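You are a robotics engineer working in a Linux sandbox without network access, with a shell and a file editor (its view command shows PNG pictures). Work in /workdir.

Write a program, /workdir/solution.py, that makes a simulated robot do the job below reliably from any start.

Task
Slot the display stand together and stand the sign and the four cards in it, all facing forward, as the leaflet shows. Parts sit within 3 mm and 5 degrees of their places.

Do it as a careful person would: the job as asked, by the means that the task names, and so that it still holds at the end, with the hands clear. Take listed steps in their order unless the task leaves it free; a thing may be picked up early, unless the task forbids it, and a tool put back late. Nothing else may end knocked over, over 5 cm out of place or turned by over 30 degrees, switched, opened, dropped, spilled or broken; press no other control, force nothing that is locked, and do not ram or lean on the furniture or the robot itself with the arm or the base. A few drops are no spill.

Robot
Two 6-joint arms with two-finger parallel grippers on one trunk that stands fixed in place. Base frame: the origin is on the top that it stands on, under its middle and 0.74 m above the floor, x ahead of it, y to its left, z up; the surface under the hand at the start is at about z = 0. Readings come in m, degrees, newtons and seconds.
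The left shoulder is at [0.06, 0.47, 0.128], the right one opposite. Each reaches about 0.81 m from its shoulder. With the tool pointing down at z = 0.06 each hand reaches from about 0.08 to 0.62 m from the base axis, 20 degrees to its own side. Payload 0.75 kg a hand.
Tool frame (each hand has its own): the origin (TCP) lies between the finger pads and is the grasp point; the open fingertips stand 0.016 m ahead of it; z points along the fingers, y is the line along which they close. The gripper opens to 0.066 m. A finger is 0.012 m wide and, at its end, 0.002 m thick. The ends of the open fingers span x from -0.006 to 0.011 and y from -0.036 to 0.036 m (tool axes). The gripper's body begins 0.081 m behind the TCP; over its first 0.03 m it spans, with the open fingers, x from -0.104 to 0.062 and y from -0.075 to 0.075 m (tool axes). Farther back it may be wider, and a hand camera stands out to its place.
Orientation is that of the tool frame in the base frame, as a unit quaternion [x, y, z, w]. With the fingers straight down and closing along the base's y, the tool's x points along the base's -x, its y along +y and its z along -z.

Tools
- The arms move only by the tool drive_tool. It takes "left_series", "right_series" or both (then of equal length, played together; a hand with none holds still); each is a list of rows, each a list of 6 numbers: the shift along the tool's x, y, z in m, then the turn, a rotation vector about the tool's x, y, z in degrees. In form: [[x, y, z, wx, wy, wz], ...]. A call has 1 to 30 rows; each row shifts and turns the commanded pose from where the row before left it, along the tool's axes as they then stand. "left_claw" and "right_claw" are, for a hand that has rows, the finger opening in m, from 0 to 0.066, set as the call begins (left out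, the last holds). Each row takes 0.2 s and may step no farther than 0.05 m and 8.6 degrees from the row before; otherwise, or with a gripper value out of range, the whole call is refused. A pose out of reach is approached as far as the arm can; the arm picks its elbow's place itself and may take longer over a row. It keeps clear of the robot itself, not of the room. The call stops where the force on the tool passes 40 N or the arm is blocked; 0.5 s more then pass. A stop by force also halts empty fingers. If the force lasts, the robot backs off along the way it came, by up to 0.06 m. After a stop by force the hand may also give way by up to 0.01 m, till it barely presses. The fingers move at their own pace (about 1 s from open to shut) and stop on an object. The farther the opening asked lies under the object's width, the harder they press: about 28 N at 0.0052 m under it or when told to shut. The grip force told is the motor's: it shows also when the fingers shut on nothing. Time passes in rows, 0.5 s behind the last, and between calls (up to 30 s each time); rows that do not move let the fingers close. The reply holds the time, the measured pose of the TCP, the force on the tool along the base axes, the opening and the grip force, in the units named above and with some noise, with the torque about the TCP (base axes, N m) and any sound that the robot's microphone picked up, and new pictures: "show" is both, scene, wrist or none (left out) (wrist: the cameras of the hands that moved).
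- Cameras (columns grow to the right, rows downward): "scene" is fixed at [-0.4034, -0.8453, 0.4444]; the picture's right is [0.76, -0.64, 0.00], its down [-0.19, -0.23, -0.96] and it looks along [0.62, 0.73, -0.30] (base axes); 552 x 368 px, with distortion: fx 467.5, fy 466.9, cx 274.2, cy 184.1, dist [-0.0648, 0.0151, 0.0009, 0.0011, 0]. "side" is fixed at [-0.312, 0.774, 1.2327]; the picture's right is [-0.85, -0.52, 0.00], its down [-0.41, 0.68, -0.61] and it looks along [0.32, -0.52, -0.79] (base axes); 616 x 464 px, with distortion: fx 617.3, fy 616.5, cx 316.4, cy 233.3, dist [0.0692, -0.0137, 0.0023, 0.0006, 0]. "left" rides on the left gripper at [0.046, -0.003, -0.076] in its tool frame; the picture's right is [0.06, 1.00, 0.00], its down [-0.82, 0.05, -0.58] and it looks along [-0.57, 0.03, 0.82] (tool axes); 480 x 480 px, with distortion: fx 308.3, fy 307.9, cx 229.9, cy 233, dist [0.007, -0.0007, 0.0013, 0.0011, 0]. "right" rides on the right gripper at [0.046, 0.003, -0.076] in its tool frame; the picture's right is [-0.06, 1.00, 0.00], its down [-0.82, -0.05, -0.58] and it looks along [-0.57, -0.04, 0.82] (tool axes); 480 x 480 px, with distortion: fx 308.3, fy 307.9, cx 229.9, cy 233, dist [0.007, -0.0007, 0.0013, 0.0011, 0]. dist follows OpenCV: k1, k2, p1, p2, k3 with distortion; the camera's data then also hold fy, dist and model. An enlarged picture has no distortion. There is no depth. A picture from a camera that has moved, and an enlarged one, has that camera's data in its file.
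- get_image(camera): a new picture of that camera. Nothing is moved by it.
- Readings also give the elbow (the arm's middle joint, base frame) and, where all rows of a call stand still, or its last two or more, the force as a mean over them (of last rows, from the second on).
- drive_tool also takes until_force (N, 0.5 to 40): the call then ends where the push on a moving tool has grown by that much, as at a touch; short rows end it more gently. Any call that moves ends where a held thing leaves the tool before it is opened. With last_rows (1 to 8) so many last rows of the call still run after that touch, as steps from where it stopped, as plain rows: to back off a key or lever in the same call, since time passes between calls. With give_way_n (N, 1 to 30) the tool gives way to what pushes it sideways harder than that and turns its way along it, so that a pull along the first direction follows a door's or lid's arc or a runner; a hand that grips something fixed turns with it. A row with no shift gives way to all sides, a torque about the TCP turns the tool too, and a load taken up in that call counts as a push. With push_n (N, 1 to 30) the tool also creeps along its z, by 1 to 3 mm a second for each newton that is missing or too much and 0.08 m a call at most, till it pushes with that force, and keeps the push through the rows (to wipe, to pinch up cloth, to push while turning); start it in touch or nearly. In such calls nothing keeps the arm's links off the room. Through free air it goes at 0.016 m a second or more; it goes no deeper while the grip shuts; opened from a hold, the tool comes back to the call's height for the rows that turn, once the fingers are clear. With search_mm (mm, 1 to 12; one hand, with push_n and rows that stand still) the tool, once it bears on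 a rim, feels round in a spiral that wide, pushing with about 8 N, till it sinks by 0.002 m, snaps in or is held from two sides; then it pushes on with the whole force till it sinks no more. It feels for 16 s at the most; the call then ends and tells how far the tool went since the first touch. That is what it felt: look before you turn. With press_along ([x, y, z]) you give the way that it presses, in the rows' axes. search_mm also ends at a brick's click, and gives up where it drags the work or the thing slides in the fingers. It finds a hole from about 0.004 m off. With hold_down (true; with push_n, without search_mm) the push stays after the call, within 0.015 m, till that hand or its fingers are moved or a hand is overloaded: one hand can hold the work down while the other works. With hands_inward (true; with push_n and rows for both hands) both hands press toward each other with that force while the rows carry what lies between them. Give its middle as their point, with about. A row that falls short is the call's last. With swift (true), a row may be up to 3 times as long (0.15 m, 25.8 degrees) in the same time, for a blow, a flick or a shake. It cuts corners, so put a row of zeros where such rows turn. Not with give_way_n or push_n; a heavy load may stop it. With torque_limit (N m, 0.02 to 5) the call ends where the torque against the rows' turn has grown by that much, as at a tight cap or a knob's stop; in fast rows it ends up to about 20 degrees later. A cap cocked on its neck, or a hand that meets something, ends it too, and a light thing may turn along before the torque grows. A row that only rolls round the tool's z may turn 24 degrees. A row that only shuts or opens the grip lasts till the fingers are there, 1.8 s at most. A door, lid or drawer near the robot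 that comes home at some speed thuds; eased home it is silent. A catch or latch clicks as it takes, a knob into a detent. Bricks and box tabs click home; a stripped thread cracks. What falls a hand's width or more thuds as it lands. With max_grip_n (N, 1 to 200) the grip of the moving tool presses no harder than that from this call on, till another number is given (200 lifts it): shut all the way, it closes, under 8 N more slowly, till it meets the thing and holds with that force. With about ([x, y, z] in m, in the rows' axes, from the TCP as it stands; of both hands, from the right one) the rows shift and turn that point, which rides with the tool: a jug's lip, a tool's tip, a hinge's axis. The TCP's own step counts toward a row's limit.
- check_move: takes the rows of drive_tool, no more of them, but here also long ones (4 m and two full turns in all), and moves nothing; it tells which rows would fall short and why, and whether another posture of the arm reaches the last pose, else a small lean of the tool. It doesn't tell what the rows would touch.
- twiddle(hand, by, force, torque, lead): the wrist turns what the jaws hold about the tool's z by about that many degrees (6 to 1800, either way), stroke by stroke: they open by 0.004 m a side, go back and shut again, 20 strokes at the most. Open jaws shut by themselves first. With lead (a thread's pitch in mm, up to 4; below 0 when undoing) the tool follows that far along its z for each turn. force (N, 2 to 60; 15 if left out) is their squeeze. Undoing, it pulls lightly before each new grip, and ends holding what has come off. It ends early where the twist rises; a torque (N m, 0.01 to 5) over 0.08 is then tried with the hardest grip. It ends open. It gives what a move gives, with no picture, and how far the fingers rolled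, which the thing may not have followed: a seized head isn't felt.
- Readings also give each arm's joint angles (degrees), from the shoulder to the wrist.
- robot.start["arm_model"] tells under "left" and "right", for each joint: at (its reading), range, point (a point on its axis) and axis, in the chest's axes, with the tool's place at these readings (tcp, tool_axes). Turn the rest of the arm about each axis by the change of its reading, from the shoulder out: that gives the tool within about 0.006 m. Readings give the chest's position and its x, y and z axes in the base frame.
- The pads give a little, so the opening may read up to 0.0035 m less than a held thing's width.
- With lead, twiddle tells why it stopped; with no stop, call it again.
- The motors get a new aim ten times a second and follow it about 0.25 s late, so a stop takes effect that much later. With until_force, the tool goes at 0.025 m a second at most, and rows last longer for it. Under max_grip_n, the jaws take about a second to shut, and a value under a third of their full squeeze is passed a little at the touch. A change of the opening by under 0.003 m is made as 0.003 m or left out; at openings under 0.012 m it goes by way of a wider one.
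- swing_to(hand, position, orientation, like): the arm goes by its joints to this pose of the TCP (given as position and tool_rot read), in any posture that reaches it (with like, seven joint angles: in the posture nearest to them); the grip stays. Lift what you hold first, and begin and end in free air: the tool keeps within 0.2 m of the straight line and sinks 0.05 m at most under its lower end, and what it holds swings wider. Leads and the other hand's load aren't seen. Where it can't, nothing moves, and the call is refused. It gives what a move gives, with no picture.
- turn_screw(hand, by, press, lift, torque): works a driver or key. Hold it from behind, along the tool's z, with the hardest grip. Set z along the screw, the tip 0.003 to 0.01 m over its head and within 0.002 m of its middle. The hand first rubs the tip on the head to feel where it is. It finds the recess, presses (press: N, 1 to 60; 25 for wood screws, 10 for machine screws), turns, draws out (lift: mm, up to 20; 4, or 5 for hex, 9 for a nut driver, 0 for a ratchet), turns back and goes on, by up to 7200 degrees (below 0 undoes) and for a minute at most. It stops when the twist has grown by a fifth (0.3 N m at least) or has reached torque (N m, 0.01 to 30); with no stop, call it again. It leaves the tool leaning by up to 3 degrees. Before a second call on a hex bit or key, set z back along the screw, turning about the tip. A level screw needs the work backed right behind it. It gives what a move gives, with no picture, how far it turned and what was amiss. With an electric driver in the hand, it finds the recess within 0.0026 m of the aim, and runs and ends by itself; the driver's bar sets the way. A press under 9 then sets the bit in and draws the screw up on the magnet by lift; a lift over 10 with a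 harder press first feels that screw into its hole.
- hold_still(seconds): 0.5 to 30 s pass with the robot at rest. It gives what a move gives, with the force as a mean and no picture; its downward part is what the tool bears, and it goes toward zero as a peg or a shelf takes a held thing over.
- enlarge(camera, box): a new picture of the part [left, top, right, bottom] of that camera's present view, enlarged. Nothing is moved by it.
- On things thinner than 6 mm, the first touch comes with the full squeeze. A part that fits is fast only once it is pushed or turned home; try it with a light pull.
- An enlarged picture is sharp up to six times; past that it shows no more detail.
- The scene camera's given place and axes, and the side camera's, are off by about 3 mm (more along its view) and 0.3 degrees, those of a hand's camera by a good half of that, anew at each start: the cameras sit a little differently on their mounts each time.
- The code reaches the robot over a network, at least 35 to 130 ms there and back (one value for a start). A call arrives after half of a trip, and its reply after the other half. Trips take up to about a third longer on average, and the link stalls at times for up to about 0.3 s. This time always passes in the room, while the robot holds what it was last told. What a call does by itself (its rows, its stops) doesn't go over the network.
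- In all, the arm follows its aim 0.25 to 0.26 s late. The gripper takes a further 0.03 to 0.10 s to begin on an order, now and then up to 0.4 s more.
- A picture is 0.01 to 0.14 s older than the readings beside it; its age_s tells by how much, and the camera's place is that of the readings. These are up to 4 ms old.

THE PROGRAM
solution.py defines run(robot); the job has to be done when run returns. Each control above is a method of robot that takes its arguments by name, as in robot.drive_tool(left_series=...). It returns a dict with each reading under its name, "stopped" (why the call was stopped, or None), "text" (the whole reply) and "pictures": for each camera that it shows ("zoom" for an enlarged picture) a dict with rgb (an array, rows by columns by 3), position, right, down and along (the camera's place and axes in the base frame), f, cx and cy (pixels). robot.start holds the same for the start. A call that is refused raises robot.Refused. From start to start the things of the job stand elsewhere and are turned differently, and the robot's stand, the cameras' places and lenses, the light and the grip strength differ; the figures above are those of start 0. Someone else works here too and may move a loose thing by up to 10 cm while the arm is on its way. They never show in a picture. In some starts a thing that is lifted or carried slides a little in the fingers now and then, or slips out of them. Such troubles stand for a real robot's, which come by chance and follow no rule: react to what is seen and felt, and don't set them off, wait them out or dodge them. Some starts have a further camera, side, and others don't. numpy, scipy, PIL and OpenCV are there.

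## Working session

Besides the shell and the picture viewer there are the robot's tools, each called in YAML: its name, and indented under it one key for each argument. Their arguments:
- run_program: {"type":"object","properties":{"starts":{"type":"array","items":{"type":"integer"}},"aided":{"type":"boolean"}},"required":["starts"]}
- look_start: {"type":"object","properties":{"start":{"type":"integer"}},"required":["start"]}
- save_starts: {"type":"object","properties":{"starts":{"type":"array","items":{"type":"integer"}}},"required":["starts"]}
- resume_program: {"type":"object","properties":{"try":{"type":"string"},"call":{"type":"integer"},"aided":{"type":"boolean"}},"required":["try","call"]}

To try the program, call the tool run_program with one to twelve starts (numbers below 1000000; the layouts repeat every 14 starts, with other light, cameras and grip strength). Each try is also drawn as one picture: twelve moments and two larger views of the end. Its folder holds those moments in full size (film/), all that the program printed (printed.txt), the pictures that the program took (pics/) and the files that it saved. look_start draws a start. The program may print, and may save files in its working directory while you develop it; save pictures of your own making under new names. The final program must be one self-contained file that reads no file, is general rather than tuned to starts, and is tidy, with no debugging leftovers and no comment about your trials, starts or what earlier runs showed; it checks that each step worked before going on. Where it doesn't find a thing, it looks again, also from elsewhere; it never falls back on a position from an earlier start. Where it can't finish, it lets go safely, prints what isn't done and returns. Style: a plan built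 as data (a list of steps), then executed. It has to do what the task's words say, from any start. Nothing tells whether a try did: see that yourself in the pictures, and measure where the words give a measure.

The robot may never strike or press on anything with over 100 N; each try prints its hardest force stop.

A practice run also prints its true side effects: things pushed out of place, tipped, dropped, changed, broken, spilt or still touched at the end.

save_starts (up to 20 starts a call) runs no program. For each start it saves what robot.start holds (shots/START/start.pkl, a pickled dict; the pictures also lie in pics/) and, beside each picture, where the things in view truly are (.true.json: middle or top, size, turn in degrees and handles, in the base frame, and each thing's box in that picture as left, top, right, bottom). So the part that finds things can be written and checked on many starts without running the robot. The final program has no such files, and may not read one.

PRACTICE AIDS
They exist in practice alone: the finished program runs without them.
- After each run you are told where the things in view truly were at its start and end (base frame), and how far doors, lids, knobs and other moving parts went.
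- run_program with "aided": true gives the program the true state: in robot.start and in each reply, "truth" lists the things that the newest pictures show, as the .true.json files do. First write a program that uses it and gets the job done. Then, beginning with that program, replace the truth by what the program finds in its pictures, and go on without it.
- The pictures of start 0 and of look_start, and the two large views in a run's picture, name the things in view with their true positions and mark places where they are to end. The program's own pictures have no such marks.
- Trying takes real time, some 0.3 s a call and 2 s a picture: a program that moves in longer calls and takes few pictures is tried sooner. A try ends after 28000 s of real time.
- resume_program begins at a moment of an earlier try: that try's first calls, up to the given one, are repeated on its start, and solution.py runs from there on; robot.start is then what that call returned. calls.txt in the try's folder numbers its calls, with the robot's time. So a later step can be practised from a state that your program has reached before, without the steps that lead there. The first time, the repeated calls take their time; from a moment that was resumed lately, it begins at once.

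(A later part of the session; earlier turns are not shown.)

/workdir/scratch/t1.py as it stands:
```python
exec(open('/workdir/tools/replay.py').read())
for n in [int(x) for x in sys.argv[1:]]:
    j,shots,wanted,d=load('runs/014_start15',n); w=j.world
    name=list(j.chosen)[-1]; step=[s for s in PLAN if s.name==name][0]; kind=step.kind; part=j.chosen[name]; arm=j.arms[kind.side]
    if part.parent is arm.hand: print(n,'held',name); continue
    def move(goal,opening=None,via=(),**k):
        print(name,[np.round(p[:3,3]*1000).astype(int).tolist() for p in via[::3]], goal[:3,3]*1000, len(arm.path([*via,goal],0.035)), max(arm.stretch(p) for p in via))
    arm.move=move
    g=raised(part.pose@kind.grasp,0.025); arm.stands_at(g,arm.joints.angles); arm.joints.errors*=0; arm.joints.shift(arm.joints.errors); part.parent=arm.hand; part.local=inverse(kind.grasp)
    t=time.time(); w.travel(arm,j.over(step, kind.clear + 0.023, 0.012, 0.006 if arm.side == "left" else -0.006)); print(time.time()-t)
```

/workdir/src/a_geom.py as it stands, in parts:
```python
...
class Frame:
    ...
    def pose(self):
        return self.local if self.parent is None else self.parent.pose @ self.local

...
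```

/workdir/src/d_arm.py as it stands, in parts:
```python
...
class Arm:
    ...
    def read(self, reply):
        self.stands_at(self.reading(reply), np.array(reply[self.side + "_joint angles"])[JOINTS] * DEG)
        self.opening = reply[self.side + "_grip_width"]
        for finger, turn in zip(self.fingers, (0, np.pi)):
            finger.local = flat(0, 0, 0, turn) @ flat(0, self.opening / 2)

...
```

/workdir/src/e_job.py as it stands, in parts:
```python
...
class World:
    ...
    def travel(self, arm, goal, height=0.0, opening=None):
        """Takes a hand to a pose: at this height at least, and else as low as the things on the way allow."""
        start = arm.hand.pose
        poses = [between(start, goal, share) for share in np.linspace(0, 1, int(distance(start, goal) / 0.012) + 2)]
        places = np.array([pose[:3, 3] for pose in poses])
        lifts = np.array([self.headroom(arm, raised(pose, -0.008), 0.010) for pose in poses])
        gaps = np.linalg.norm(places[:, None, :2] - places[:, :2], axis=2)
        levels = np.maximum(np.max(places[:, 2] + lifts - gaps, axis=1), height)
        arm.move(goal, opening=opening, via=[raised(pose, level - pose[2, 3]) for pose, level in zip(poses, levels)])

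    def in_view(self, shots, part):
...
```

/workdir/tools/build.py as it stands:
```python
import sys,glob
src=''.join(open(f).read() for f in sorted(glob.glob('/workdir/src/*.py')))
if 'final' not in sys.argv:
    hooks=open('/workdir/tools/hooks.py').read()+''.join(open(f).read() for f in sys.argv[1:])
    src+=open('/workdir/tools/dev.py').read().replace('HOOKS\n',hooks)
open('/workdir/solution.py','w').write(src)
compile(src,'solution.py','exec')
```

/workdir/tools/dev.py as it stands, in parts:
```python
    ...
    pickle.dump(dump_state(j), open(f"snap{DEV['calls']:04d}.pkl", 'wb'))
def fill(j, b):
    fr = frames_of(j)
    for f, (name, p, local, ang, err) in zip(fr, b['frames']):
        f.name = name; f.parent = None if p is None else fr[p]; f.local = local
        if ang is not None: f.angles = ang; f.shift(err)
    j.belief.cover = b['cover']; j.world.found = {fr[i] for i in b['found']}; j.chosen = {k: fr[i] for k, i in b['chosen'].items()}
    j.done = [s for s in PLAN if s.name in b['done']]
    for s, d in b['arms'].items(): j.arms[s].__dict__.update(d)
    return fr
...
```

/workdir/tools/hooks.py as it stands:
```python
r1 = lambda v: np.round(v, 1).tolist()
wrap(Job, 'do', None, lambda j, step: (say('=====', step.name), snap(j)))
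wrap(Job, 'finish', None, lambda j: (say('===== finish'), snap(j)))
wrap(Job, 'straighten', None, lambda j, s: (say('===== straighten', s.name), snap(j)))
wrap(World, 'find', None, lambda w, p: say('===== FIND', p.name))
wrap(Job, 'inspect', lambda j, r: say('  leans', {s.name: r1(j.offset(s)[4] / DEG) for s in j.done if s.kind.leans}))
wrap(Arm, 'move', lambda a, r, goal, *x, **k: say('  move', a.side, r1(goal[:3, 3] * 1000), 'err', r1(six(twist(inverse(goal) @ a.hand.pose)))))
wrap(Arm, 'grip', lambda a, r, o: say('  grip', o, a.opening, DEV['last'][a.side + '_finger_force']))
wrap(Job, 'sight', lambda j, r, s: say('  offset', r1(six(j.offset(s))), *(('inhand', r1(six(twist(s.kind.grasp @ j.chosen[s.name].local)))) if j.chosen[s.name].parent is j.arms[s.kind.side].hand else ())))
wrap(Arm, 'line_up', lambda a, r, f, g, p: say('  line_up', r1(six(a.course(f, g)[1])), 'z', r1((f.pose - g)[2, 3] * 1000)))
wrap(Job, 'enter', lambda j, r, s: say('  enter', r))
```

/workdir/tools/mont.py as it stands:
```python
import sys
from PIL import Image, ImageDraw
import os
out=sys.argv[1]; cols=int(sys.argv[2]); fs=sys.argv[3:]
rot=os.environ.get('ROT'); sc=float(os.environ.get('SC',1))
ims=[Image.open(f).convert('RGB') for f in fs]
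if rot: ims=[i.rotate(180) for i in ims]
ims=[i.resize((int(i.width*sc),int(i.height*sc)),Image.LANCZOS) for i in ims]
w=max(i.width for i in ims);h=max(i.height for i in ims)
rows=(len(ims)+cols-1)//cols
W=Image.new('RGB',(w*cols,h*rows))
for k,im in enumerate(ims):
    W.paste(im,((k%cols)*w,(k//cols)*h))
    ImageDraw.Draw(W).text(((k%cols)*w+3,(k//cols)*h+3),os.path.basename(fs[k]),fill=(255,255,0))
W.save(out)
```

```bash
cd /workdir && sed -i 's/^def fill(j, b):$/def fill(j, b):\n    for a in j.arms.values(): a.expect_drift()/' tools/dev.py && sed -i 's/arm.stands_at(g,arm.joints.angles);/[arm.stands_at(g,arm.joints.angles) for _ in range(3)];/' scratch/t1.py && python3 tools/build.py && python3 scratch/t1.py 33 38 43 48 53
```

```text
sign [[148, -253, 146], [153, -221, 161], [158, -188, 194], [163, -155, 226], [168, -123, 235], [173, -90, 235], [178, -57, 235], [183, -25, 236]] [184.31 -13.88 240.15] 11 0.8609279368233864
0.5392045974731445
purple card [[-3, -288, 205], [12, -256, 217], [27, -225, 182], [41, -193, 154], [56, -161, 182], [70, -130, 217], [85, -98, 217], [100, -66, 182], [114, -35, 202], [129, -3, 237], [143, 29, 258]] [ 143.49   28.51  200.23] 23 0.9199691966452682
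0.62080979347229
yellow card [[79, -192, 136], [92, -162, 152], [105, -132, 184], [118, -103, 216], [131, -73, 248]] [139.95 -53.75 200.28] 10 0.8143058993143192
0.3347625732421875
green card [[67, -297, 136], [70, -262, 136], [74, -227, 140], [77, -192, 144], [81, -157, 148], [84, -122, 165], [88, -87, 165], [91, -52, 184], [95, -17, 185], [98, 18, 193]] [  99.18   30.09  170.21] 14 0.857645771741071
0.561967134475708
pink card [[9, -184, 136], [28, -156, 140], [46, -127, 148], [65, -99, 156], [83, -71, 171]] [ 95.86 -52.16 170.24] 8 0.742471495045473
0.3059525489807129
```

```bash
cd /workdir && python3 - <<'E'
p='src/e_job.py'; s=open(p).read()
s=s.replace('''        levels = np.maximum(np.max(places[:, 2] + lifts - gaps, axis=1), height)
''','''        levels = np.maximum(np.max(places[:, 2] + lifts - gaps, axis=1), height)
        levels = np.minimum(np.maximum.accumulate(levels), np.maximum.accumulate(levels[::-1])[::-1])
''')
open(p,'w').write(s)
E
python3 tools/build.py
cat > tools/brief.sh <<'E'
#!/bin/bash
# usage: brief.sh runprefix  -> notable log lines per start
for d in /workdir/runs/$1_start*; do echo "## $(basename $d)"; grep -h "===== \|STOPPED\|SOUND\|FAIL\|enter False\|leans\|Trouble\|Error\|NOTE" $d/log.txt | grep -v "^ " | sed 's/the commanded pose.*//; s/===== //' | cut -c1-${2:-110} | awk '{printf "%s | ", $0} END {print ""}'; done
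E
chmod +x tools/brief.sh
```

```text
(no output)
```

run_program:
  starts: [18,19,20,21,22,23,24,25,26,27]

```text
start 18: the program ran to its end; ended at 559 s after 420 calls; force stops 0; side effects: stand pink is still touched; picture: runs/015_start18/film.png
truly, at the start (base frame, m): oak plinth middle [0.164, -0.014, 0.01], turned -82.0 degrees; stepped cheek middle [0.191, 0.269, 0.054], turned -89.0 degrees; stepped cheek middle [0.192, 0.199, 0.054], turned -89.0 degrees; slotted ledge middle [-0.021, 0.235, 0.019], turned -88.0 degrees; slotted ledge middle [0.035, 0.232, 0.019], turned -91.0 degrees; slotted ledge middle [0.091, 0.229, 0.019], turned -88.0 degrees; green stall card middle [0.061, -0.304, 0.061], turned -94.0 degrees; pink stall card middle [-0.001, -0.193, 0.061], turned -94.0 degrees; purple stall card middle [-0.009, -0.299, 0.061], turned -94.0 degrees; yellow stall card middle [0.069, -0.198, 0.061], turned -94.0 degrees; stall sign middle [0.138, -0.257, 0.069], turned -94.0 degrees; letter i type block middle [0.377, 0.495, 0.02], turned -98.0 degrees; letter b type block middle [0.377, 0.429, 0.02], turned -96.0 degrees; brass wedge middle [0.441, 0.495, 0.018], turned -95.0 degrees; letter m type block middle [0.313, 0.495, 0.02], turned -87.0 degrees; letter a type block middle [0.313, 0.429, 0.02], turned -93.0 degrees
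truly, at the end (base frame, m): oak plinth middle [0.164, -0.013, 0.01], turned -82.0 degrees; stepped cheek middle [0.156, 0.046, 0.054], turned -82.0 degrees; stepped cheek middle [0.172, -0.073, 0.054], turned -82.0 degrees; slotted ledge middle [0.208, -0.008, 0.098], turned -83.0 degrees; slotted ledge middle [0.164, -0.014, 0.068], turned -82.0 degrees; slotted ledge middle [0.121, -0.021, 0.043], turned -82.0 degrees; green stall card middle [0.112, 0.015, 0.098], turned -82.0 degrees; pink stall card middle [0.128, -0.062, 0.096], turned -82.0 degrees; purple stall card middle [0.159, 0.027, 0.12], turned -82.0 degrees; yellow stall card middle [0.17, -0.054, 0.12], turned -82.0 degrees; stall sign middle [0.208, -0.008, 0.158], turned -83.0 degrees; stand parts board middle [0.111, 0.233, 0.01], turned -89.0 degrees; stall card rack middle [0.068, -0.252, 0.01], turned -94.0 degrees; green t-shirt middle [0.304, -0.292, 0.023], its own corners (two of the hem, then the upper outer ends) [[0.215, -0.312, 0.002], [0.285, -0.371, 0.015], [0.359, -0.38, 0.011], [0.269, -0.191, 0.001]], the middle of its top edge [0.411, -0.325, 0.014], 24% lying open; letter a type block middle [0.313, 0.429, 0.02], turned -93.0 degrees; letter a type block middle [0.249, 0.495, 0.02], turned 82.0 degrees
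EXC Trouble('the pink card does not go in')

start 19: the program ran to its end; ended at 695 s after 513 calls; force stops 0; side effects: none; picture: runs/015_start19/film.png
truly, at the start (base frame, m): oak plinth middle [0.174, -0.01, 0.01], turned -87.0 degrees; stepped cheek middle [0.212, 0.268, 0.054], turned -97.0 degrees; stepped cheek middle [0.204, 0.198, 0.054], turned -97.0 degrees; slotted ledge middle [-0.002, 0.262, 0.019], turned -96.0 degrees; slotted ledge middle [0.053, 0.251, 0.019], turned -99.0 degrees; slotted ledge middle [0.108, 0.241, 0.019], turned -95.0 degrees; green stall card middle [0.061, -0.31, 0.061], turned -93.0 degrees; pink stall card middle [-0.003, -0.2, 0.061], turned -93.0 degrees; purple stall card middle [-0.009, -0.306, 0.061], turned -93.0 degrees; yellow stall card middle [0.067, -0.204, 0.061], turned -93.0 degrees; stall sign middle [0.138, -0.261, 0.069], turned -93.0 degrees; lantern post middle [0.305, -0.517, 0.065], turned -90.0 degrees; purple lantern panel middle [0.356, -0.545, 0.057], turned -90.0 degrees; green lantern panel middle [0.39, -0.545, 0.057], turned -90.0 degrees; lantern post middle [0.25, -0.517, 0.065], turned -90.0 degrees; lantern post middle [0.305, -0.573, 0.065], turned -90.0 degrees
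truly, at the end (base frame, m): oak plinth middle [0.173, -0.008, 0.01], turned -87.0 degrees; stepped cheek middle [0.17, 0.052, 0.054], turned -87.0 degrees; stepped cheek middle [0.176, -0.068, 0.054], turned -87.0 degrees; slotted ledge middle [0.217, -0.006, 0.098], turned -87.0 degrees; slotted ledge middle [0.172, -0.008, 0.068], turned -87.0 degrees; slotted ledge middle [0.129, -0.01, 0.038], turned -87.0 degrees; green stall card middle [0.127, 0.032, 0.09], turned -87.0 degrees; pink stall card middle [0.131, -0.05, 0.09], turned -87.0 degrees; purple stall card middle [0.17, 0.033, 0.12], turned -87.0 degrees; yellow stall card middle [0.174, -0.048, 0.12], turned -87.0 degrees; stall sign middle [0.212, -0.005, 0.158], turned -87.0 degrees; crescent type block middle [0.249, 0.429, 0.02], turned -86.0 degrees; letter a type block middle [0.313, 0.429, 0.02], turned -93.0 degrees; green t-shirt middle [0.304, -0.292, 0.023], its own corners (two of the hem, then the upper outer ends) [[0.215, -0.312, 0.002], [0.285, -0.371, 0.015], [0.359, -0.38, 0.011], [0.269, -0.191, 0.001]], the middle of its top edge [0.411, -0.325, 0.014], 24% lying open; lantern post middle [0.25, -0.517, 0.065], turned -90.0 degrees; lantern post middle [0.305, -0.517, 0.065], turned -90.0 degrees

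start 20: the program ran to its end; ended at 526 s after 392 calls; force stops 0; side effects: none; picture: runs/015_start20/film.png
truly, at the start (base frame, m): oak plinth middle [0.181, -0.008, 0.01], turned -95.0 degrees; stepped cheek middle [0.202, 0.289, 0.054], turned -83.0 degrees; stepped cheek middle [0.21, 0.219, 0.054], turned -83.0 degrees; slotted ledge middle [-0.005, 0.231, 0.019], turned -82.0 degrees; slotted ledge middle [0.051, 0.234, 0.019], turned -85.0 degrees; slotted ledge middle [0.107, 0.237, 0.019], turned -81.0 degrees; green stall card middle [0.08, -0.312, 0.061], turned -88.0 degrees; pink stall card middle [0.007, -0.208, 0.061], turned -88.0 degrees; purple stall card middle [0.011, -0.314, 0.061], turned -88.0 degrees; yellow stall card middle [0.077, -0.206, 0.061], turned -88.0 degrees; stall sign middle [0.152, -0.256, 0.069], turned -88.0 degrees; letter i type block middle [0.377, 0.495, 0.02], turned -98.0 degrees; letter b type block middle [0.377, 0.429, 0.02], turned -96.0 degrees; brass wedge middle [0.441, 0.495, 0.018], turned -95.0 degrees; letter m type block middle [0.313, 0.495, 0.02], turned -87.0 degrees; type board middle [0.345, 0.462, 0.004], turned -90.0 degrees
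truly, at the end (base frame, m): oak plinth middle [0.181, -0.008, 0.01], turned -95.0 degrees; stepped cheek middle [0.187, 0.052, 0.054], turned -96.0 degrees; stepped cheek middle [0.176, -0.068, 0.054], turned -96.0 degrees; slotted ledge middle [0.225, -0.012, 0.098], turned -95.0 degrees; slotted ledge middle [0.182, -0.008, 0.068], turned -95.0 degrees; slotted ledge middle [0.138, -0.003, 0.038], turned -95.0 degrees; green stall card middle [0.143, 0.037, 0.09], turned -95.0 degrees; pink stall card middle [0.134, -0.044, 0.09], turned -96.0 degrees; purple stall card middle [0.186, 0.033, 0.12], turned -95.0 degrees; yellow stall card middle [0.178, -0.05, 0.12], turned -95.0 degrees; stall sign middle [0.226, -0.013, 0.158], turned -95.0 degrees; crescent type block middle [0.249, 0.429, 0.02], turned -86.0 degrees; letter a type block middle [0.313, 0.429, 0.02], turned -93.0 degrees; green t-shirt middle [0.304, -0.292, 0.023], its own corners (two of the hem, then the upper outer ends) [[0.215, -0.312, 0.002], [0.285, -0.371, 0.015], [0.359, -0.38, 0.011], [0.269, -0.191, 0.001]], the middle of its top edge [0.411, -0.325, 0.014], 24% lying open; lantern post middle [0.25, -0.517, 0.065], turned -90.0 degrees; lantern post middle [0.305, -0.517, 0.065], turned -90.0 degrees

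start 21: the program ran to its end; ended at 551 s after 410 calls; force stops 0; side effects: none; picture: runs/015_start21/film.png
truly, at the start (base frame, m): oak plinth middle [0.165, -0.013, 0.01], turned -89.0 degrees; stepped cheek middle [0.209, 0.27, 0.054], turned -94.0 degrees; stepped cheek middle [0.204, 0.2, 0.054], turned -94.0 degrees; slotted ledge middle [-0.005, 0.253, 0.019], turned -93.0 degrees; slotted ledge middle [0.051, 0.245, 0.019], turned -96.0 degrees; slotted ledge middle [0.106, 0.238, 0.019], turned -92.0 degrees; green stall card middle [0.081, -0.311, 0.061], turned -97.0 degrees; pink stall card middle [0.024, -0.198, 0.061], turned -97.0 degrees; purple stall card middle [0.012, -0.303, 0.061], turned -97.0 degrees; yellow stall card middle [0.094, -0.206, 0.061], turned -97.0 degrees; stall sign middle [0.16, -0.268, 0.069], turned -97.0 degrees; lantern post middle [0.25, -0.517, 0.065], turned -90.0 degrees; letter i type block middle [0.377, 0.495, 0.02], turned -98.0 degrees; letter b type block middle [0.377, 0.429, 0.02], turned -96.0 degrees; brass wedge middle [0.441, 0.495, 0.018], turned -95.0 degrees; lantern post middle [0.305, -0.517, 0.065], turned -90.0 degrees
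truly, at the end (base frame, m): oak plinth middle [0.165, -0.01, 0.01], turned -89.0 degrees; stepped cheek middle [0.164, 0.05, 0.054], turned -89.0 degrees; stepped cheek middle [0.167, -0.07, 0.054], turned -89.0 degrees; slotted ledge middle [0.21, -0.009, 0.098], turned -89.0 degrees; slotted ledge middle [0.166, -0.01, 0.068], turned -89.0 degrees; slotted ledge middle [0.122, -0.011, 0.038], turned -89.0 degrees; green stall card middle [0.121, 0.03, 0.09], turned -89.0 degrees; pink stall card middle [0.123, -0.051, 0.09], turned -89.0 degrees; purple stall card middle [0.165, 0.031, 0.12], turned -89.0 degrees; yellow stall card middle [0.167, -0.052, 0.12], turned -89.0 degrees; stall sign middle [0.211, -0.009, 0.158], turned -89.0 degrees; crescent type block middle [0.249, 0.429, 0.02], turned -86.0 degrees; letter a type block middle [0.313, 0.429, 0.02], turned -93.0 degrees; green t-shirt middle [0.304, -0.292, 0.023], its own corners (two of the hem, then the upper outer ends) [[0.215, -0.312, 0.002], [0.285, -0.371, 0.015], [0.359, -0.38, 0.011], [0.269, -0.191, 0.001]], the middle of its top edge [0.411, -0.325, 0.014], 24% lying open; lantern post middle [0.25, -0.517, 0.065], turned -90.0 degrees; lantern post middle [0.305, -0.517, 0.065], turned -90.0 degrees

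start 22: the program ran to its end; ended at 564 s after 424 calls; force stops 0; side effects: none; picture: runs/015_start22/film.png
truly, at the start (base frame, m): oak plinth middle [0.151, -0.011, 0.01], turned -90.0 degrees; stepped cheek middle [0.196, 0.266, 0.054], turned -91.0 degrees; stepped cheek middle [0.195, 0.196, 0.054], turned -91.0 degrees; slotted ledge middle [-0.017, 0.239, 0.019], turned -90.0 degrees; slotted ledge middle [0.039, 0.234, 0.019], turned -93.0 degrees; slotted ledge middle [0.095, 0.229, 0.019], turned -90.0 degrees; green stall card middle [0.064, -0.301, 0.061], turned -93.0 degrees; pink stall card middle [0.0, -0.191, 0.061], turned -93.0 degrees; purple stall card middle [-0.006, -0.297, 0.061], turned -93.0 degrees; yellow stall card middle [0.07, -0.195, 0.061], turned -93.0 degrees; stall sign middle [0.14, -0.252, 0.069], turned -93.0 degrees; display stand leaflet middle [0.55, 0.038, 0.133], turned -94.0 degrees; green t-shirt middle [0.304, -0.292, 0.023], its own corners (two of the hem, then the upper outer ends) [[0.215, -0.312, 0.002], [0.285, -0.371, 0.015], [0.359, -0.38, 0.011], [0.269, -0.191, 0.001]], the middle of its top edge [0.411, -0.325, 0.014], 24% lying open; lantern post middle [0.25, -0.517, 0.065], turned -90.0 degrees; lantern post middle [0.305, -0.517, 0.065], turned -90.0 degrees; lantern post middle [0.25, -0.573, 0.065], turned -90.0 degrees
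truly, at the end (base frame, m): oak plinth middle [0.151, -0.011, 0.01], turned -90.0 degrees; stepped cheek middle [0.151, 0.049, 0.054], turned -90.0 degrees; stepped cheek middle [0.15, -0.071, 0.054], turned -90.0 degrees; slotted ledge middle [0.195, -0.011, 0.098], turned -90.0 degrees; slotted ledge middle [0.151, -0.011, 0.068], turned -90.0 degrees; slotted ledge middle [0.106, -0.011, 0.038], turned -90.0 degrees; green stall card middle [0.107, 0.03, 0.09], turned -91.0 degrees; pink stall card middle [0.106, -0.053, 0.09], turned -90.0 degrees; purple stall card middle [0.151, 0.03, 0.12], turned -90.0 degrees; yellow stall card middle [0.151, -0.052, 0.12], turned -90.0 degrees; stall sign middle [0.193, -0.011, 0.158], turned -90.0 degrees; crescent type block middle [0.249, 0.429, 0.02], turned -86.0 degrees; letter a type block middle [0.313, 0.429, 0.02], turned -93.0 degrees; green t-shirt middle [0.304, -0.292, 0.023], its own corners (two of the hem, then the upper outer ends) [[0.215, -0.312, 0.002], [0.285, -0.371, 0.015], [0.359, -0.38, 0.011], [0.269, -0.191, 0.001]], the middle of its top edge [0.411, -0.325, 0.014], 24% lying open; lantern post middle [0.25, -0.517, 0.065], turned -90.0 degrees; lantern post middle [0.305, -0.517, 0.065], turned -90.0 degrees

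start 23: the program ran to its end; ended at 486 s after 386 calls; force stops 0; side effects: stand pink is still touched; picture: runs/015_start23/film.png
truly, at the start (base frame, m): oak plinth middle [0.185, -0.006, 0.01], turned -90.0 degrees; stepped cheek middle [0.195, 0.28, 0.054], turned -85.0 degrees; stepped cheek middle [0.201, 0.21, 0.054], turned -85.0 degrees; slotted ledge middle [-0.014, 0.231, 0.019], turned -84.0 degrees; slotted ledge middle [0.042, 0.232, 0.019], turned -87.0 degrees; slotted ledge middle [0.099, 0.232, 0.019], turned -84.0 degrees; green stall card middle [0.062, -0.303, 0.061], turned -94.0 degrees; pink stall card middle [0.0, -0.192, 0.061], turned -94.0 degrees; purple stall card middle [-0.008, -0.298, 0.061], turned -94.0 degrees; yellow stall card middle [0.07, -0.198, 0.061], turned -94.0 degrees; stall sign middle [0.139, -0.256, 0.069], turned -94.0 degrees; letter i type block middle [0.377, 0.495, 0.02], turned -98.0 degrees; letter b type block middle [0.377, 0.429, 0.02], turned -96.0 degrees; brass wedge middle [0.441, 0.495, 0.018], turned -95.0 degrees; letter m type block middle [0.313, 0.495, 0.02], turned -87.0 degrees; type board middle [0.345, 0.462, 0.004], turned -90.0 degrees
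truly, at the end (base frame, m): oak plinth middle [0.186, -0.006, 0.01], turned -90.0 degrees; stepped cheek middle [0.186, 0.054, 0.054], turned -90.0 degrees; stepped cheek middle [0.186, -0.066, 0.054], turned -90.0 degrees; slotted ledge middle [0.23, -0.006, 0.098], turned -90.0 degrees; slotted ledge middle [0.186, -0.006, 0.068], turned -90.0 degrees; slotted ledge middle [0.142, -0.008, 0.044], turned -90.0 degrees; green stall card middle [0.147, 0.028, 0.099], turned -90.0 degrees; pink stall card middle [0.143, -0.05, 0.097], turned -90.0 degrees; purple stall card middle [0.186, 0.034, 0.12], turned -90.0 degrees; yellow stall card middle [0.186, -0.048, 0.12], turned -90.0 degrees; stall sign middle [0.23, -0.006, 0.158], turned -90.0 degrees; stand parts board middle [0.118, 0.238, 0.01], turned -85.0 degrees; stall card rack middle [0.068, -0.251, 0.01], turned -94.0 degrees; green t-shirt middle [0.304, -0.292, 0.023], its own corners (two of the hem, then the upper outer ends) [[0.215, -0.312, 0.002], [0.285, -0.371, 0.015], [0.359, -0.38, 0.011], [0.269, -0.191, 0.001]], the middle of its top edge [0.411, -0.325, 0.014], 24% lying open; crescent type block middle [0.249, 0.429, 0.02], turned -86.0 degrees; letter a type block middle [0.313, 0.429, 0.02], turned -93.0 degrees
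EXC Trouble('the pink card or the stand is not where it should be')

start 24: the program ran to its end; ended at 583 s after 443 calls; force stops 0; side effects: none; picture: runs/015_start24/film.png
truly, at the start (base frame, m): oak plinth middle [0.165, -0.002, 0.01], turned -86.0 degrees; stepped cheek middle [0.212, 0.28, 0.054], turned -88.0 degrees; stepped cheek middle [0.215, 0.21, 0.054], turned -88.0 degrees; slotted ledge middle [0.001, 0.242, 0.019], turned -87.0 degrees; slotted ledge middle [0.058, 0.24, 0.019], turned -90.0 degrees; slotted ledge middle [0.114, 0.238, 0.019], turned -87.0 degrees; green stall card middle [0.097, -0.293, 0.061], turned -88.0 degrees; pink stall card middle [0.025, -0.189, 0.061], turned -88.0 degrees; purple stall card middle [0.027, -0.295, 0.061], turned -88.0 degrees; yellow stall card middle [0.095, -0.188, 0.061], turned -88.0 degrees; stall sign middle [0.169, -0.239, 0.069], turned -88.0 degrees; lantern post middle [0.305, -0.517, 0.065], turned -90.0 degrees; lantern post middle [0.25, -0.517, 0.065], turned -90.0 degrees; letter i type block middle [0.377, 0.495, 0.02], turned -98.0 degrees; letter b type block middle [0.377, 0.429, 0.02], turned -96.0 degrees; brass wedge middle [0.441, 0.495, 0.018], turned -95.0 degrees
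truly, at the end (base frame, m): oak plinth middle [0.165, -0.001, 0.01], turned -86.0 degrees; stepped cheek middle [0.162, 0.058, 0.054], turned -86.0 degrees; stepped cheek middle [0.17, -0.061, 0.054], turned -86.0 degrees; slotted ledge middle [0.21, 0.001, 0.098], turned -86.0 degrees; slotted ledge middle [0.166, -0.002, 0.068], turned -86.0 degrees; slotted ledge middle [0.122, -0.004, 0.038], turned -86.0 degrees; green stall card middle [0.118, 0.037, 0.09], turned -86.0 degrees; pink stall card middle [0.124, -0.044, 0.09], turned -86.0 degrees; purple stall card middle [0.163, 0.039, 0.12], turned -86.0 degrees; yellow stall card middle [0.169, -0.043, 0.12], turned -86.0 degrees; stall sign middle [0.205, 0.001, 0.158], turned -86.0 degrees; crescent type block middle [0.249, 0.429, 0.02], turned -86.0 degrees; green t-shirt middle [0.304, -0.292, 0.023], its own corners (two of the hem, then the upper outer ends) [[0.215, -0.312, 0.002], [0.285, -0.371, 0.015], [0.359, -0.38, 0.011], [0.269, -0.191, 0.001]], the middle of its top edge [0.411, -0.325, 0.014], 24% lying open; letter a type block middle [0.313, 0.429, 0.02], turned -93.0 degrees; lantern post middle [0.25, -0.517, 0.065], turned -90.0 degrees; lantern post middle [0.305, -0.517, 0.065], turned -90.0 degrees

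start 25: the program ran to its end; ended at 526 s after 411 calls; force stops 0; side effects: none; picture: runs/015_start25/film.png
truly, at the start (base frame, m): oak plinth middle [0.186, -0.013, 0.01], turned -87.0 degrees; stepped cheek middle [0.201, 0.275, 0.054], turned -94.0 degrees; stepped cheek middle [0.196, 0.205, 0.054], turned -94.0 degrees; slotted ledge middle [-0.012, 0.26, 0.019], turned -93.0 degrees; slotted ledge middle [0.043, 0.252, 0.019], turned -96.0 degrees; slotted ledge middle [0.099, 0.243, 0.019], turned -93.0 degrees; green stall card middle [0.072, -0.306, 0.061], turned -95.0 degrees; pink stall card middle [0.012, -0.194, 0.061], turned -95.0 degrees; purple stall card middle [0.002, -0.299, 0.061], turned -95.0 degrees; yellow stall card middle [0.082, -0.2, 0.061], turned -95.0 degrees; stall sign middle [0.15, -0.26, 0.069], turned -95.0 degrees; lantern post middle [0.305, -0.517, 0.065], turned -90.0 degrees; green lantern panel middle [0.39, -0.545, 0.057], turned -90.0 degrees; purple lantern panel middle [0.356, -0.545, 0.057], turned -90.0 degrees; purple lantern panel middle [0.424, -0.545, 0.057], turned -90.0 degrees; letter i type block middle [0.377, 0.495, 0.02], turned -98.0 degrees
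truly, at the end (base frame, m): oak plinth middle [0.186, -0.011, 0.01], turned -87.0 degrees; stepped cheek middle [0.184, 0.049, 0.054], turned -87.0 degrees; stepped cheek middle [0.19, -0.07, 0.054], turned -87.0 degrees; slotted ledge middle [0.231, -0.009, 0.098], turned -87.0 degrees; slotted ledge middle [0.187, -0.011, 0.068], turned -87.0 degrees; slotted ledge middle [0.143, -0.012, 0.038], turned -87.0 degrees; green stall card middle [0.14, 0.029, 0.09], turned -87.0 degrees; pink stall card middle [0.145, -0.053, 0.09], turned -87.0 degrees; purple stall card middle [0.185, 0.031, 0.12], turned -87.0 degrees; yellow stall card middle [0.189, -0.051, 0.12], turned -87.0 degrees; stall sign middle [0.231, -0.009, 0.158], turned -88.0 degrees; crescent type block middle [0.249, 0.429, 0.02], turned -86.0 degrees; letter a type block middle [0.313, 0.429, 0.02], turned -93.0 degrees; lantern post middle [0.25, -0.517, 0.065], turned -90.0 degrees; green t-shirt middle [0.304, -0.292, 0.023], its own corners (two of the hem, then the upper outer ends) [[0.215, -0.312, 0.002], [0.285, -0.371, 0.015], [0.359, -0.38, 0.011], [0.269, -0.191, 0.001]], the middle of its top edge [0.411, -0.325, 0.014], 24% lying open; lantern post middle [0.305, -0.517, 0.065], turned -90.0 degrees

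start 26: the program ran to its end; ended at 501 s after 368 calls; force stops 0; side effects: none; picture: runs/015_start26/film.png
truly, at the start (base frame, m): oak plinth middle [0.138, -0.006, 0.01], turned -88.0 degrees; stepped cheek middle [0.205, 0.275, 0.054], turned -88.0 degrees; stepped cheek middle [0.208, 0.206, 0.054], turned -88.0 degrees; slotted ledge middle [-0.006, 0.235, 0.019], turned -87.0 degrees; slotted ledge middle [0.051, 0.234, 0.019], turned -90.0 degrees; slotted ledge middle [0.107, 0.232, 0.019], turned -86.0 degrees; green stall card middle [0.065, -0.299, 0.061], turned -100.0 degrees; pink stall card middle [0.014, -0.183, 0.061], turned -100.0 degrees; purple stall card middle [-0.004, -0.288, 0.061], turned -100.0 degrees; yellow stall card middle [0.083, -0.195, 0.061], turned -100.0 degrees; stall sign middle [0.146, -0.259, 0.069], turned -100.0 degrees; lantern post middle [0.305, -0.517, 0.065], turned -90.0 degrees; lantern post middle [0.25, -0.517, 0.065], turned -90.0 degrees; lantern post middle [0.305, -0.573, 0.065], turned -90.0 degrees; purple lantern panel middle [0.356, -0.545, 0.057], turned -90.0 degrees; lantern post middle [0.25, -0.573, 0.065], turned -90.0 degrees
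truly, at the end (base frame, m): oak plinth middle [0.138, -0.005, 0.01], turned -88.0 degrees; stepped cheek middle [0.135, 0.055, 0.054], turned -88.0 degrees; stepped cheek middle [0.14, -0.065, 0.054], turned -88.0 degrees; slotted ledge middle [0.181, -0.003, 0.098], turned -87.0 degrees; slotted ledge middle [0.137, -0.005, 0.068], turned -88.0 degrees; slotted ledge middle [0.093, -0.007, 0.038], turned -88.0 degrees; green stall card middle [0.091, 0.035, 0.09], turned -88.0 degrees; pink stall card middle [0.095, -0.047, 0.09], turned -88.0 degrees; purple stall card middle [0.135, 0.036, 0.12], turned -88.0 degrees; yellow stall card middle [0.139, -0.046, 0.12], turned -88.0 degrees; stall sign middle [0.18, -0.003, 0.158], turned -87.0 degrees; crescent type block middle [0.249, 0.429, 0.02], turned -86.0 degrees; letter a type block middle [0.313, 0.429, 0.02], turned -93.0 degrees; green t-shirt middle [0.304, -0.292, 0.023], its own corners (two of the hem, then the upper outer ends) [[0.215, -0.312, 0.002], [0.285, -0.371, 0.015], [0.359, -0.38, 0.011], [0.269, -0.191, 0.001]], the middle of its top edge [0.411, -0.325, 0.014], 24% lying open; lantern post middle [0.25, -0.517, 0.065], turned -90.0 degrees; lantern post middle [0.305, -0.517, 0.065], turned -90.0 degrees

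start 27: the program ran to its end; ended at 416 s after 317 calls; force stops 0; side effects: stand sign is still touched; picture: runs/015_start27/film.png
truly, at the start (base frame, m): oak plinth middle [0.197, 0.001, 0.01], turned -83.0 degrees; stepped cheek middle [0.198, 0.288, 0.054], turned -90.0 degrees; stepped cheek middle [0.198, 0.218, 0.054], turned -90.0 degrees; slotted ledge middle [-0.014, 0.259, 0.019], turned -89.0 degrees; slotted ledge middle [0.042, 0.254, 0.019], turned -92.0 degrees; slotted ledge middle [0.098, 0.25, 0.019], turned -89.0 degrees; green stall card middle [0.088, -0.299, 0.061], turned -88.0 degrees; pink stall card middle [0.015, -0.195, 0.061], turned -88.0 degrees; purple stall card middle [0.018, -0.301, 0.061], turned -88.0 degrees; yellow stall card middle [0.085, -0.193, 0.061], turned -88.0 degrees; stall sign middle [0.16, -0.244, 0.069], turned -88.0 degrees; letter i type block middle [0.377, 0.495, 0.02], turned -98.0 degrees; letter b type block middle [0.377, 0.429, 0.02], turned -96.0 degrees; brass wedge middle [0.441, 0.495, 0.018], turned -95.0 degrees; green t-shirt middle [0.304, -0.292, 0.023], its own corners (two of the hem, then the upper outer ends) [[0.215, -0.312, 0.002], [0.285, -0.371, 0.015], [0.359, -0.38, 0.011], [0.269, -0.191, 0.001]], the middle of its top edge [0.411, -0.325, 0.014], 24% lying open; letter m type block middle [0.313, 0.495, 0.02], turned -87.0 degrees
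truly, at the end (base frame, m): oak plinth middle [0.197, 0.002, 0.01], turned -83.0 degrees; stepped cheek middle [0.19, 0.063, 0.054], turned -83.0 degrees; stepped cheek middle [0.205, -0.056, 0.054], turned -83.0 degrees; slotted ledge middle [0.241, 0.01, 0.098], turned -83.0 degrees; slotted ledge middle [0.198, 0.003, 0.068], turned -83.0 degrees; slotted ledge middle [0.154, -0.003, 0.038], turned -83.0 degrees; green stall card middle [0.088, -0.299, 0.061], turned -88.0 degrees; pink stall card middle [0.015, -0.195, 0.061], turned -88.0 degrees; purple stall card middle [0.018, -0.301, 0.061], turned -88.0 degrees; yellow stall card middle [0.085, -0.193, 0.061], turned -88.0 degrees; stall sign middle [0.239, 0.014, 0.17], turned -83.0 degrees; stand parts board middle [0.118, 0.254, 0.01], turned -90.0 degrees; display stand leaflet middle [0.505, 0.13, 0.133], turned -91.0 degrees; crescent type block middle [0.249, 0.429, 0.02], turned -86.0 degrees; letter a type block middle [0.313, 0.429, 0.02], turned -93.0 degrees; stall card rack middle [0.089, -0.246, 0.01], turned -88.0 degrees
EXC Trouble('the sign does not go in')
```

```bash
cd /workdir && for d in runs/015_start*; do echo "## $d"; grep -h "===== [rlfmtspyg]\|STOPPED\|FAIL\|enter False\|leans" $d/log.txt | sed 's/===== //; s/ card//g; s/z2=.*//' | tr -d "'" | cut -c1-90 | awk '{printf "%s|", $0} END {print ""}' | sed 's/  */ /g; s/\[[0-9]*\] enter False/F/g'; done
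```

```text
## runs/015_start18
[14] right cheek|[40] left cheek|[78] front ledge|[111] middle ledge|[137] top ledge|[168] sign|[201] purple|[232] yellow|[269] green|[311] pink|F|F|F|F|F|F|
## runs/015_start19
[14] right cheek|F|F|[67] left cheek|F|[116] front ledge|[155] middle ledge|[190] top ledge|[226] sign|[260] purple|[286] yellow|[324] green|F|[382] pink|[414] finish|[417] leans {sign: -5.1, purple: 0.2, yellow: -0.1, green: -0.3, pink: -0.6}|[417] straighten sign|[435] leans {sign: -4.6, purple: 0.1, yellow: 0.0, green: -0.4, pink: -0.5}|[435] straighten sign|[452] leans {sign: -5.1, purple: 0.0, yellow: 0.2, green: -0.3, pink: -0.6}|[452] straighten sign|[475] leans {sign: -5.1, purple: 0.0, yellow: 0.3, green: -0.4, pink: -0.5}|[475] straighten sign|[494] leans {sign: -4.5, purple: 0.1, yellow: 0.3, green: -0.4, pink: -0.5}|[494] straighten sign|
## runs/015_start20
[14] right cheek|[43] left cheek|[72] front ledge|[102] middle ledge|[128] top ledge|[158] sign|[193] purple|[224] yellow|[259] green|[290] pink|[325] finish|[328] leans {sign: 0.2, purple: 4.7, yellow: -0.0, green: -3.3, pink: -0.3}|[328] straighten purple|[342] straighten green|[358] leans {sign: 0.1, purple: 5.0, yellow: -0.0, green: 0.5, pink: -0.1}|[358] straighten purple|[374] leans {sign: 0.2, purple: 3.8, yellow: 0.0, green: 0.4, pink: 0.0}|[374] straighten purple|[390] leans {sign: 0.3, purple: 0.1, yellow: 0.1, green: 0.4, pink: 0.0}|
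## runs/015_start21
[14] right cheek|[41] left cheek|[70] front ledge|[99] middle ledge|[128] top ledge|[158] sign|[205] purple|[246] yellow|[284] green|[317] pink|[355] finish|[358] leans {sign: -5.0, purple: -0.1, yellow: 0.0, green: -0.4, pink: -0.6}|[358] straighten sign|[375] leans {sign: -5.2, purple: -0.2, yellow: 0.4, green: -0.5, pink: -0.4}|[375] straighten sign|[391] leans {sign: -3.5, purple: -0.1, yellow: 0.4, green: -0.4, pink: -0.5}|[391] straighten sign|[408] leans {sign: 1.5, purple: -0.1, yellow: 0.4, green: -0.4, pink: -0.5}|
## runs/015_start22
[14] right cheek|F|[57] left cheek|[81] front ledge|[118] middle ledge|[149] top ledge|[179] sign|[224] purple|[256] yellow|[300] green|[332] pink|[374] finish|[377] leans {sign: 2.8, purple: -5.3, yellow: 0.0, green: -0.4, pink: -0.3}|[377] straighten sign|[392] straighten purple|[407] leans {sign: -1.6, purple: -0.2, yellow: 0.2, green: -0.4, pink: -0.4}|[407] straighten sign|[422] leans {sign: -1.6, purple: 0.1, yellow: 0.2, green: -0.5, pink: -0.4}|
## runs/015_start23
[14] right cheek|F|F|F|[88] left cheek|[110] front ledge|[147] middle ledge|[174] top ledge|[202] sign|F|[259] purple|[296] yellow|[325] green|[364] pink|[386] look64 FAIL 0.6s |[386] look65 FAIL 0.8s |
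## runs/015_start24
[14] right cheek|[48] left cheek|[75] front ledge|[113] middle ledge|[139] top ledge|[167] sign|F|F|[223] purple|[265] yellow|[299] green|[329] pink|[356] finish|[359] leans {sign: 1.8, purple: 0.1, yellow: -0.0, green: -0.3, pink: -0.6}|[359] straighten sign|[378] leans {sign: -5.1, purple: -0.0, yellow: 0.1, green: -0.3, pink: -0.4}|[378] straighten sign|[393] leans {sign: -5.1, purple: -0.0, yellow: 0.2, green: -0.3, pink: -0.5}|[393] straighten sign|[407] leans {sign: -5.1, purple: 0.4, yellow: 0.3, green: -0.3, pink: -0.5}|[407] straighten sign|[425] leans {sign: -5.2, purple: 0.3, yellow: 0.3, green: -0.3, pink: -0.6}|[425] straighten sign|
## runs/015_start25
[14] right cheek|[39] left cheek|F|[83] front ledge|[108] look22 FAIL 0.7s |[118] middle ledge|[158] top ledge|[188] sign|[229] purple|[269] yellow|F|[326] green|[360] pink|[389] finish|[392] leans {sign: 0.2, purple: 5.2, yellow: -0.1, green: -0.3, pink: 0.1}|[392] straighten purple|[409] leans {sign: 0.3, purple: 0.1, yellow: 0.1, green: -0.2, pink: -0.1}|
## runs/015_start26
[14] right cheek|[42] left cheek|[70] front ledge|[107] middle ledge|[136] top ledge|[161] sign|[199] purple|F|[246] yellow|[275] green|[306] pink|[345] finish|[348] leans {sign: 5.2, purple: -0.1, yellow: 0.0, green: -0.1, pink: -0.3}|[348] straighten sign|[366] leans {sign: -0.6, purple: -0.2, yellow: 0.1, green: -0.2, pink: -0.3}|
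## runs/015_start27
[14] right cheek|F|[70] left cheek|[99] front ledge|[133] middle ledge|[159] top ledge|[181] sign|F|F|F|F|F|F|
```

```bash
cd /workdir && sed -n '/===== green/,/===== pink/p' runs/015_start23/log.txt | cut -c1-190;  sed -n '/===== front/,/===== middle/p' runs/015_start23/log.txt | tail -8 | cut -c1-190
```

```text
[325] ===== green card
[326]   move right [58.5, -303.7, 150.1] err [0.8, 0.0, 1.2, 0.1, 0.4, 0.1]
[327] look56 OK 0.7s z2=4 plin:71/37 chee:64/23 chee:44/15 ledg:77/57 ledg:75/35 *gree:91/43 pink:75/12 mv [-0.6, -0.4, 0.8, 0.2, -0.1, 0.1]
[328]   move right [57.9, -304.0, 138.0] err [0.5, 0.7, 0.6, 0.0, 0.2, 0.3]
[330]   move right [57.9, -304.0, 107.0] err [0.1, 0.5, 0.2, -0.1, -0.3, -0.2]
[331]   grip 0 0.0007 33.5
[332]   move right [57.6, -304.1, 131.4] err [0.0, -0.2, 3.5, 0.2, 0.4, 0.6]
[333]   move right [128.7, 27.7, 169.6] err [1.3, -2.0, -1.8, -0.2, 0.3, -0.1]
[335] look57 OK 1.0s z2=4 plin:79/81 chee:68/20 chee:57/90 *ledg:63/225 ledg:72/147 ledg:79/24 *gree:86/129 mv [1.1, 0.7, -0.4, -0.2, -0.2, 0.1]
[335]   offset [-9.3, -8.9, 36.3, -0.3, -0.2, 0.2] inhand [0.6, 0.6, 0.0, -0.5, -0.2, 0.0]
[337]   move right [139.4, 32.4, 155.2] err [-0.8, 0.1, -0.8, 0.2, -0.1, -0.3]
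[338]   move right [140.4, 32.4, 150.2] err [0.6, -1.1, -0.2, 0.1, -0.1, 0.2]
[348]   line_up [1.7, -0.5, -0.1, -0.1, -0.3, -0.1] z -1.1
[350] look58 OK 0.9s z2=9 plin:76/90 chee:71/46 chee:62/97 *ledg:64/194 ledg:73/142 ledg:82/16 *gree:85/134 mv [0.1, 0.7, 0.3, 0.1, -0.1, 0.1]
[350]   offset [-1.4, -0.7, 10.8, -0.0, 0.6, -0.0] inhand [0.5, 0.7, 0.2, -0.4, -0.2, 0.0]
[351]   line_up [0.0, -0.6, -0.1, -0.1, 0.0, -0.0] z -1.3
[356] look59 OK 0.8s z2=15 WIDE plin:81/93 chee:68/48 chee:62/107 *ledg:70/224 ledg:71/137 ledg:86/16 *gree:86/107 mv [-1.0, -1.0, 0.0, -0.4, 0.7, 0.1]
[356]   offset [0.9, -0.7, 5.6, 0.3, 0.5, -0.0] inhand [-0.3, 0.1, -0.1, -0.8, 0.5, 0.1]
[356]   enter True
[357]   grip 0.0045 0.0053 0.0
[359]   line_up [-0.3, -0.4, -0.1, -0.1, 0.1, -0.1] z 1.5
[360]   grip 0.0045 0.0053 0.1
[361]   grip 0.016 0.0163 0.1
[362]   move right [142.2, 34.3, 188.9] err [-0.6, -1.2, -5.9, 0.3, -0.7, -0.3]
[364] look60 OK 0.3s z2=7 plin:80/80 chee:73/51 chee:64/84 *ledg:70/203 ledg:72/120 ledg:90/47 *gree:86/142 mv [0.0, -0.1, -0.4, -0.1, 4.1, -0.0]
[364]   offset [0.0, 0.0, -0.3, -0.1, 4.1, -0.0]
[364] ===== pink card
[143] look27 OK 0.7s z2=15 plin:66/83 *chee:62/104 *ledg:67/318 sign:51/13 mv [0.1, 0.2, 0.0, 0.3, 0.2, -0.0]
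[143]   offset [0.5, -0.3, 0.5, -0.1, -0.0, 0.0] inhand [-0.4, -0.0, 0.4, -0.1, 0.7, 0.1]
[143]   enter True
[144]   grip 0.038 0.0385 0.1
[145]   move left [140.2, -6.8, 88.7] err [-2.0, 0.4, -1.8, -0.1, -0.4, 0.3]
[147] look28 OK 0.2s z2=23 *plin:77/150 chee:70/122 chee:65/75 *ledg:62/369 sign:54/30 mv [0.4, 0.2, 0.5, -0.0, 0.4, 0.1]
[147]   offset [0.3, -0.9, 0.6, 0.1, 0.5, 0.1]
[147] ===== middle ledge
```

```bash
cd /workdir && sed -n '/===== pink/,$p' runs/015_start23/log.txt | head -16| cut -c1-190; python3 tools/mont.py /tmp/m.jpg 1 runs/015_start23/look062.jpg runs/015_start23/look064.jpg runs/015_start27/look045.jpg; sed -n '/===== sign/,$p' runs/015_start27/log.txt | sed -n 5,36p| cut -c1-170
```

```text
[364] ===== pink card
[365]   move right [-3.9, -193.4, 149.8] err [0.1, -1.1, 1.9, 0.2, 0.1, 0.5]
[366] look61 OK 0.5s z2=3 plin:72/23 ledg:76/17 *pink:84/41 mv [-0.9, 0.4, 0.8, 0.2, -0.2, 0.2]
[367]   move right [-4.3, -193.6, 137.7] err [0.3, -0.9, 0.8, 0.4, 0.4, 0.3]
[369]   move right [-4.3, -193.6, 106.7] err [-0.3, -0.7, 1.1, 0.1, -0.2, 0.0]
[370]   grip 0 0.0007 33.1
[371]   move right [-3.3, -193.0, 130.7] err [1.1, -0.4, 2.5, 0.2, 0.3, 0.2]
[372]   move right [129.4, -53.7, 169.2] err [-1.0, 0.7, -2.5, 0.1, -0.2, -0.3]
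[374] look62 OK 1.0s z2=3 plin:78/39 chee:71/81 chee:65/15 *ledg:61/156 ledg:76/89 *pink:72/127 mv [0.2, 2.5, 0.7, 0.9, 0.4, -0.0]
[374]   offset [-12.5, -4.1, 38.9, 1.0, -0.1, 0.2] inhand [-0.4, 1.2, 1.9, 0.7, 0.4, 0.1]
[376]   move right [140.0, -48.6, 153.3] err [-0.8, -0.4, -0.5, -0.1, -0.1, 0.1]
[377]   move right [141.0, -48.6, 148.3] err [1.5, -0.9, -0.0, -0.1, 0.3, 0.0]
[378]   line_up [-0.3, 0.3, 0.0, 0.1, 0.1, -0.0] z 2.5
[380] look63 OK 0.8s z2=3 WIDE plin:79/52 chee:74/82 chee:64/13 *ledg:73/135 ledg:67/82 *pink:80/133 mv [0.5, 1.1, -2.6, 0.9, -0.0, -0.1]
[380]   offset [0.7, -0.1, 11.8, 1.0, 0.0, -0.1] inhand [-0.1, 2.7, -0.9, 1.7, 0.3, 0.0]
[382]   line_up [-0.0, 0.6, 0.1, 0.1, -0.0, 0.1] z -2.8
[185]   move right [157.9, -246.0, 116.2] err [0.3, -0.9, 0.4, -0.1, 0.2, 0.1]
[186]   grip 0 0.0005 33.1
[187]   move right [158.7, -246.3, 140.6] err [1.9, 1.9, 0.5, 0.1, 0.2, -0.6]
[188]   move left [85.3, 212.6, 200.0] err [-1.6, -0.9, -0.6, 0.1, 0.1, 0.1]
[189]   move right [227.1, 0.8, 239.5] err [0.8, 3.5, -2.1, -0.1, -0.1, -0.4]
[191] look36 OK 1.7s z2=8 plin:65/41 chee:66/60 chee:66/62 ledg:70/148 *ledg:72/210 ledg:71/205 *sign:88/154 mv [2.4, -0.7, 0.0, -0.4, -0.4, -0.5]
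[191]   offset [-12.2, -7.6, 35.8, -0.4, -0.2, 0.0] inhand [1.4, -1.0, -0.3, -0.4, -0.4, -0.5]
[193]   move right [236.2, 8.2, 225.7] err [-0.1, -0.2, -1.1, 0.2, -0.1, -0.2]
[194]   move right [237.2, 8.3, 220.7] err [1.3, 0.5, 5.3, -0.4, 0.4, -0.1]
[197]   line_up [-0.3, -0.5, -0.1, -0.1, 0.1, -0.2] z -2.7
[199] look37 OK 0.9s z2=40 WIDE plin:48/33 chee:63/44 chee:59/71 ledg:67/121 *ledg:70/204 ledg:67/147 *sign:79/152 mv [0.7, -1.7, -2.2, 0.1, 0.6, -0.3]
[199]   offset [1.0, -3.0, 7.4, 0.0, 0.8, -0.1] inhand [1.3, -2.5, -1.6, -0.4, -0.2, -0.6]
[209]   line_up [0.5, 0.4, 0.1, 0.1, -0.1, -0.1] z -4.3
[214] look38 OK 1.2s z2=8 WIDE plin:59/31 chee:69/45 chee:65/60 ledg:68/103 *ledg:70/195 ledg:62/150 *sign:76/153 mv [0.2, -3.4, 0.3, -1.3, 0.2, -0.1]
[214]   offset [2.0, 2.9, 7.3, -0.0, -0.5, -0.2] inhand [1.4, -4.8, -1.4, -1.7, -0.1, -0.7]
[214]   enter False
[219]   move right [235.4, 10.7, 226.9] err [0.9, -1.0, 0.7, -0.1, 0.3, 0.0]
[220]   move right [236.5, 10.8, 221.9] err [-2.1, 0.7, -1.6, 0.2, -0.2, -0.0]
[230]   line_up [0.4, -1.3, -0.2, -0.3, -0.1, -0.2] z 7.0
[232] look39 OK 1.2s z2=20 WIDE plin:72/30 chee:67/44 chee:61/70 ledg:69/123 *ledg:71/201 ledg:69/176 *sign:79/177 mv [-0.9, 3.7, 3.4, 1.0, -0.4, 0.2]
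[232]   offset [-0.2, 6.8, 22.3, 1.3, -1.0, 0.4] inhand [1.3, -1.2, 1.5, -0.8, -0.3, -0.6]
[237]   line_up [-0.4, 0.7, 0.1, 0.1, 0.1, -0.0] z 11.2
[242] look40 OK 0.9s z2=29 WIDE plin:53/32 chee:62/45 chee:66/70 ledg:67/123 *ledg:71/202 ledg:72/138 *sign:76/179 mv [0.5, 2.5, -0.2, 1.7, 0.2, -0.0]
[242]   offset [0.6, 1.6, 10.2, 1.0, -0.4, -0.0] inhand [1.2, 0.3, 1.7, 0.9, -0.3, -0.6]
[242]   enter False
[244]   move right [236.3, 11.1, 223.7] err [-0.1, -0.9, 0.6, 0.0, 0.3, -0.1]
[245]   move right [237.4, 11.2, 218.8] err [-0.1, 0.6, -1.5, -0.0, -0.1, 0.0]
[252]   line_up [0.2, -0.4, -0.1, -0.1, -0.0, -0.1] z 4.4
[254] look41 OK 1.0s z2=30 plin:57/32 chee:69/46 chee:61/72 ledg:68/129 *ledg:71/214 ledg:66/175 *sign:77/182 mv [-0.4, 0.2, 0.5, -0.4, -0.3, 0.1]
[254]   offset [0.4, 3.0, 16.8, -0.1, -0.2, 0.0] inhand [1.3, 0.6, 1.6, 0.4, -0.4, -0.6]
[257]   line_up [0.2, 0.7, 0.1, 0.1, -0.1, 0.2] z 4.8
[262] look42 OK 0.9s z2=37 WIDE plin:48/34 chee:62/45 chee:60/65 ledg:64/129 *ledg:70/201 ledg:71/128 *sign:67/183 mv [0.3, 1.7, 0.2, 1.3, 0.2, 0.1]
```

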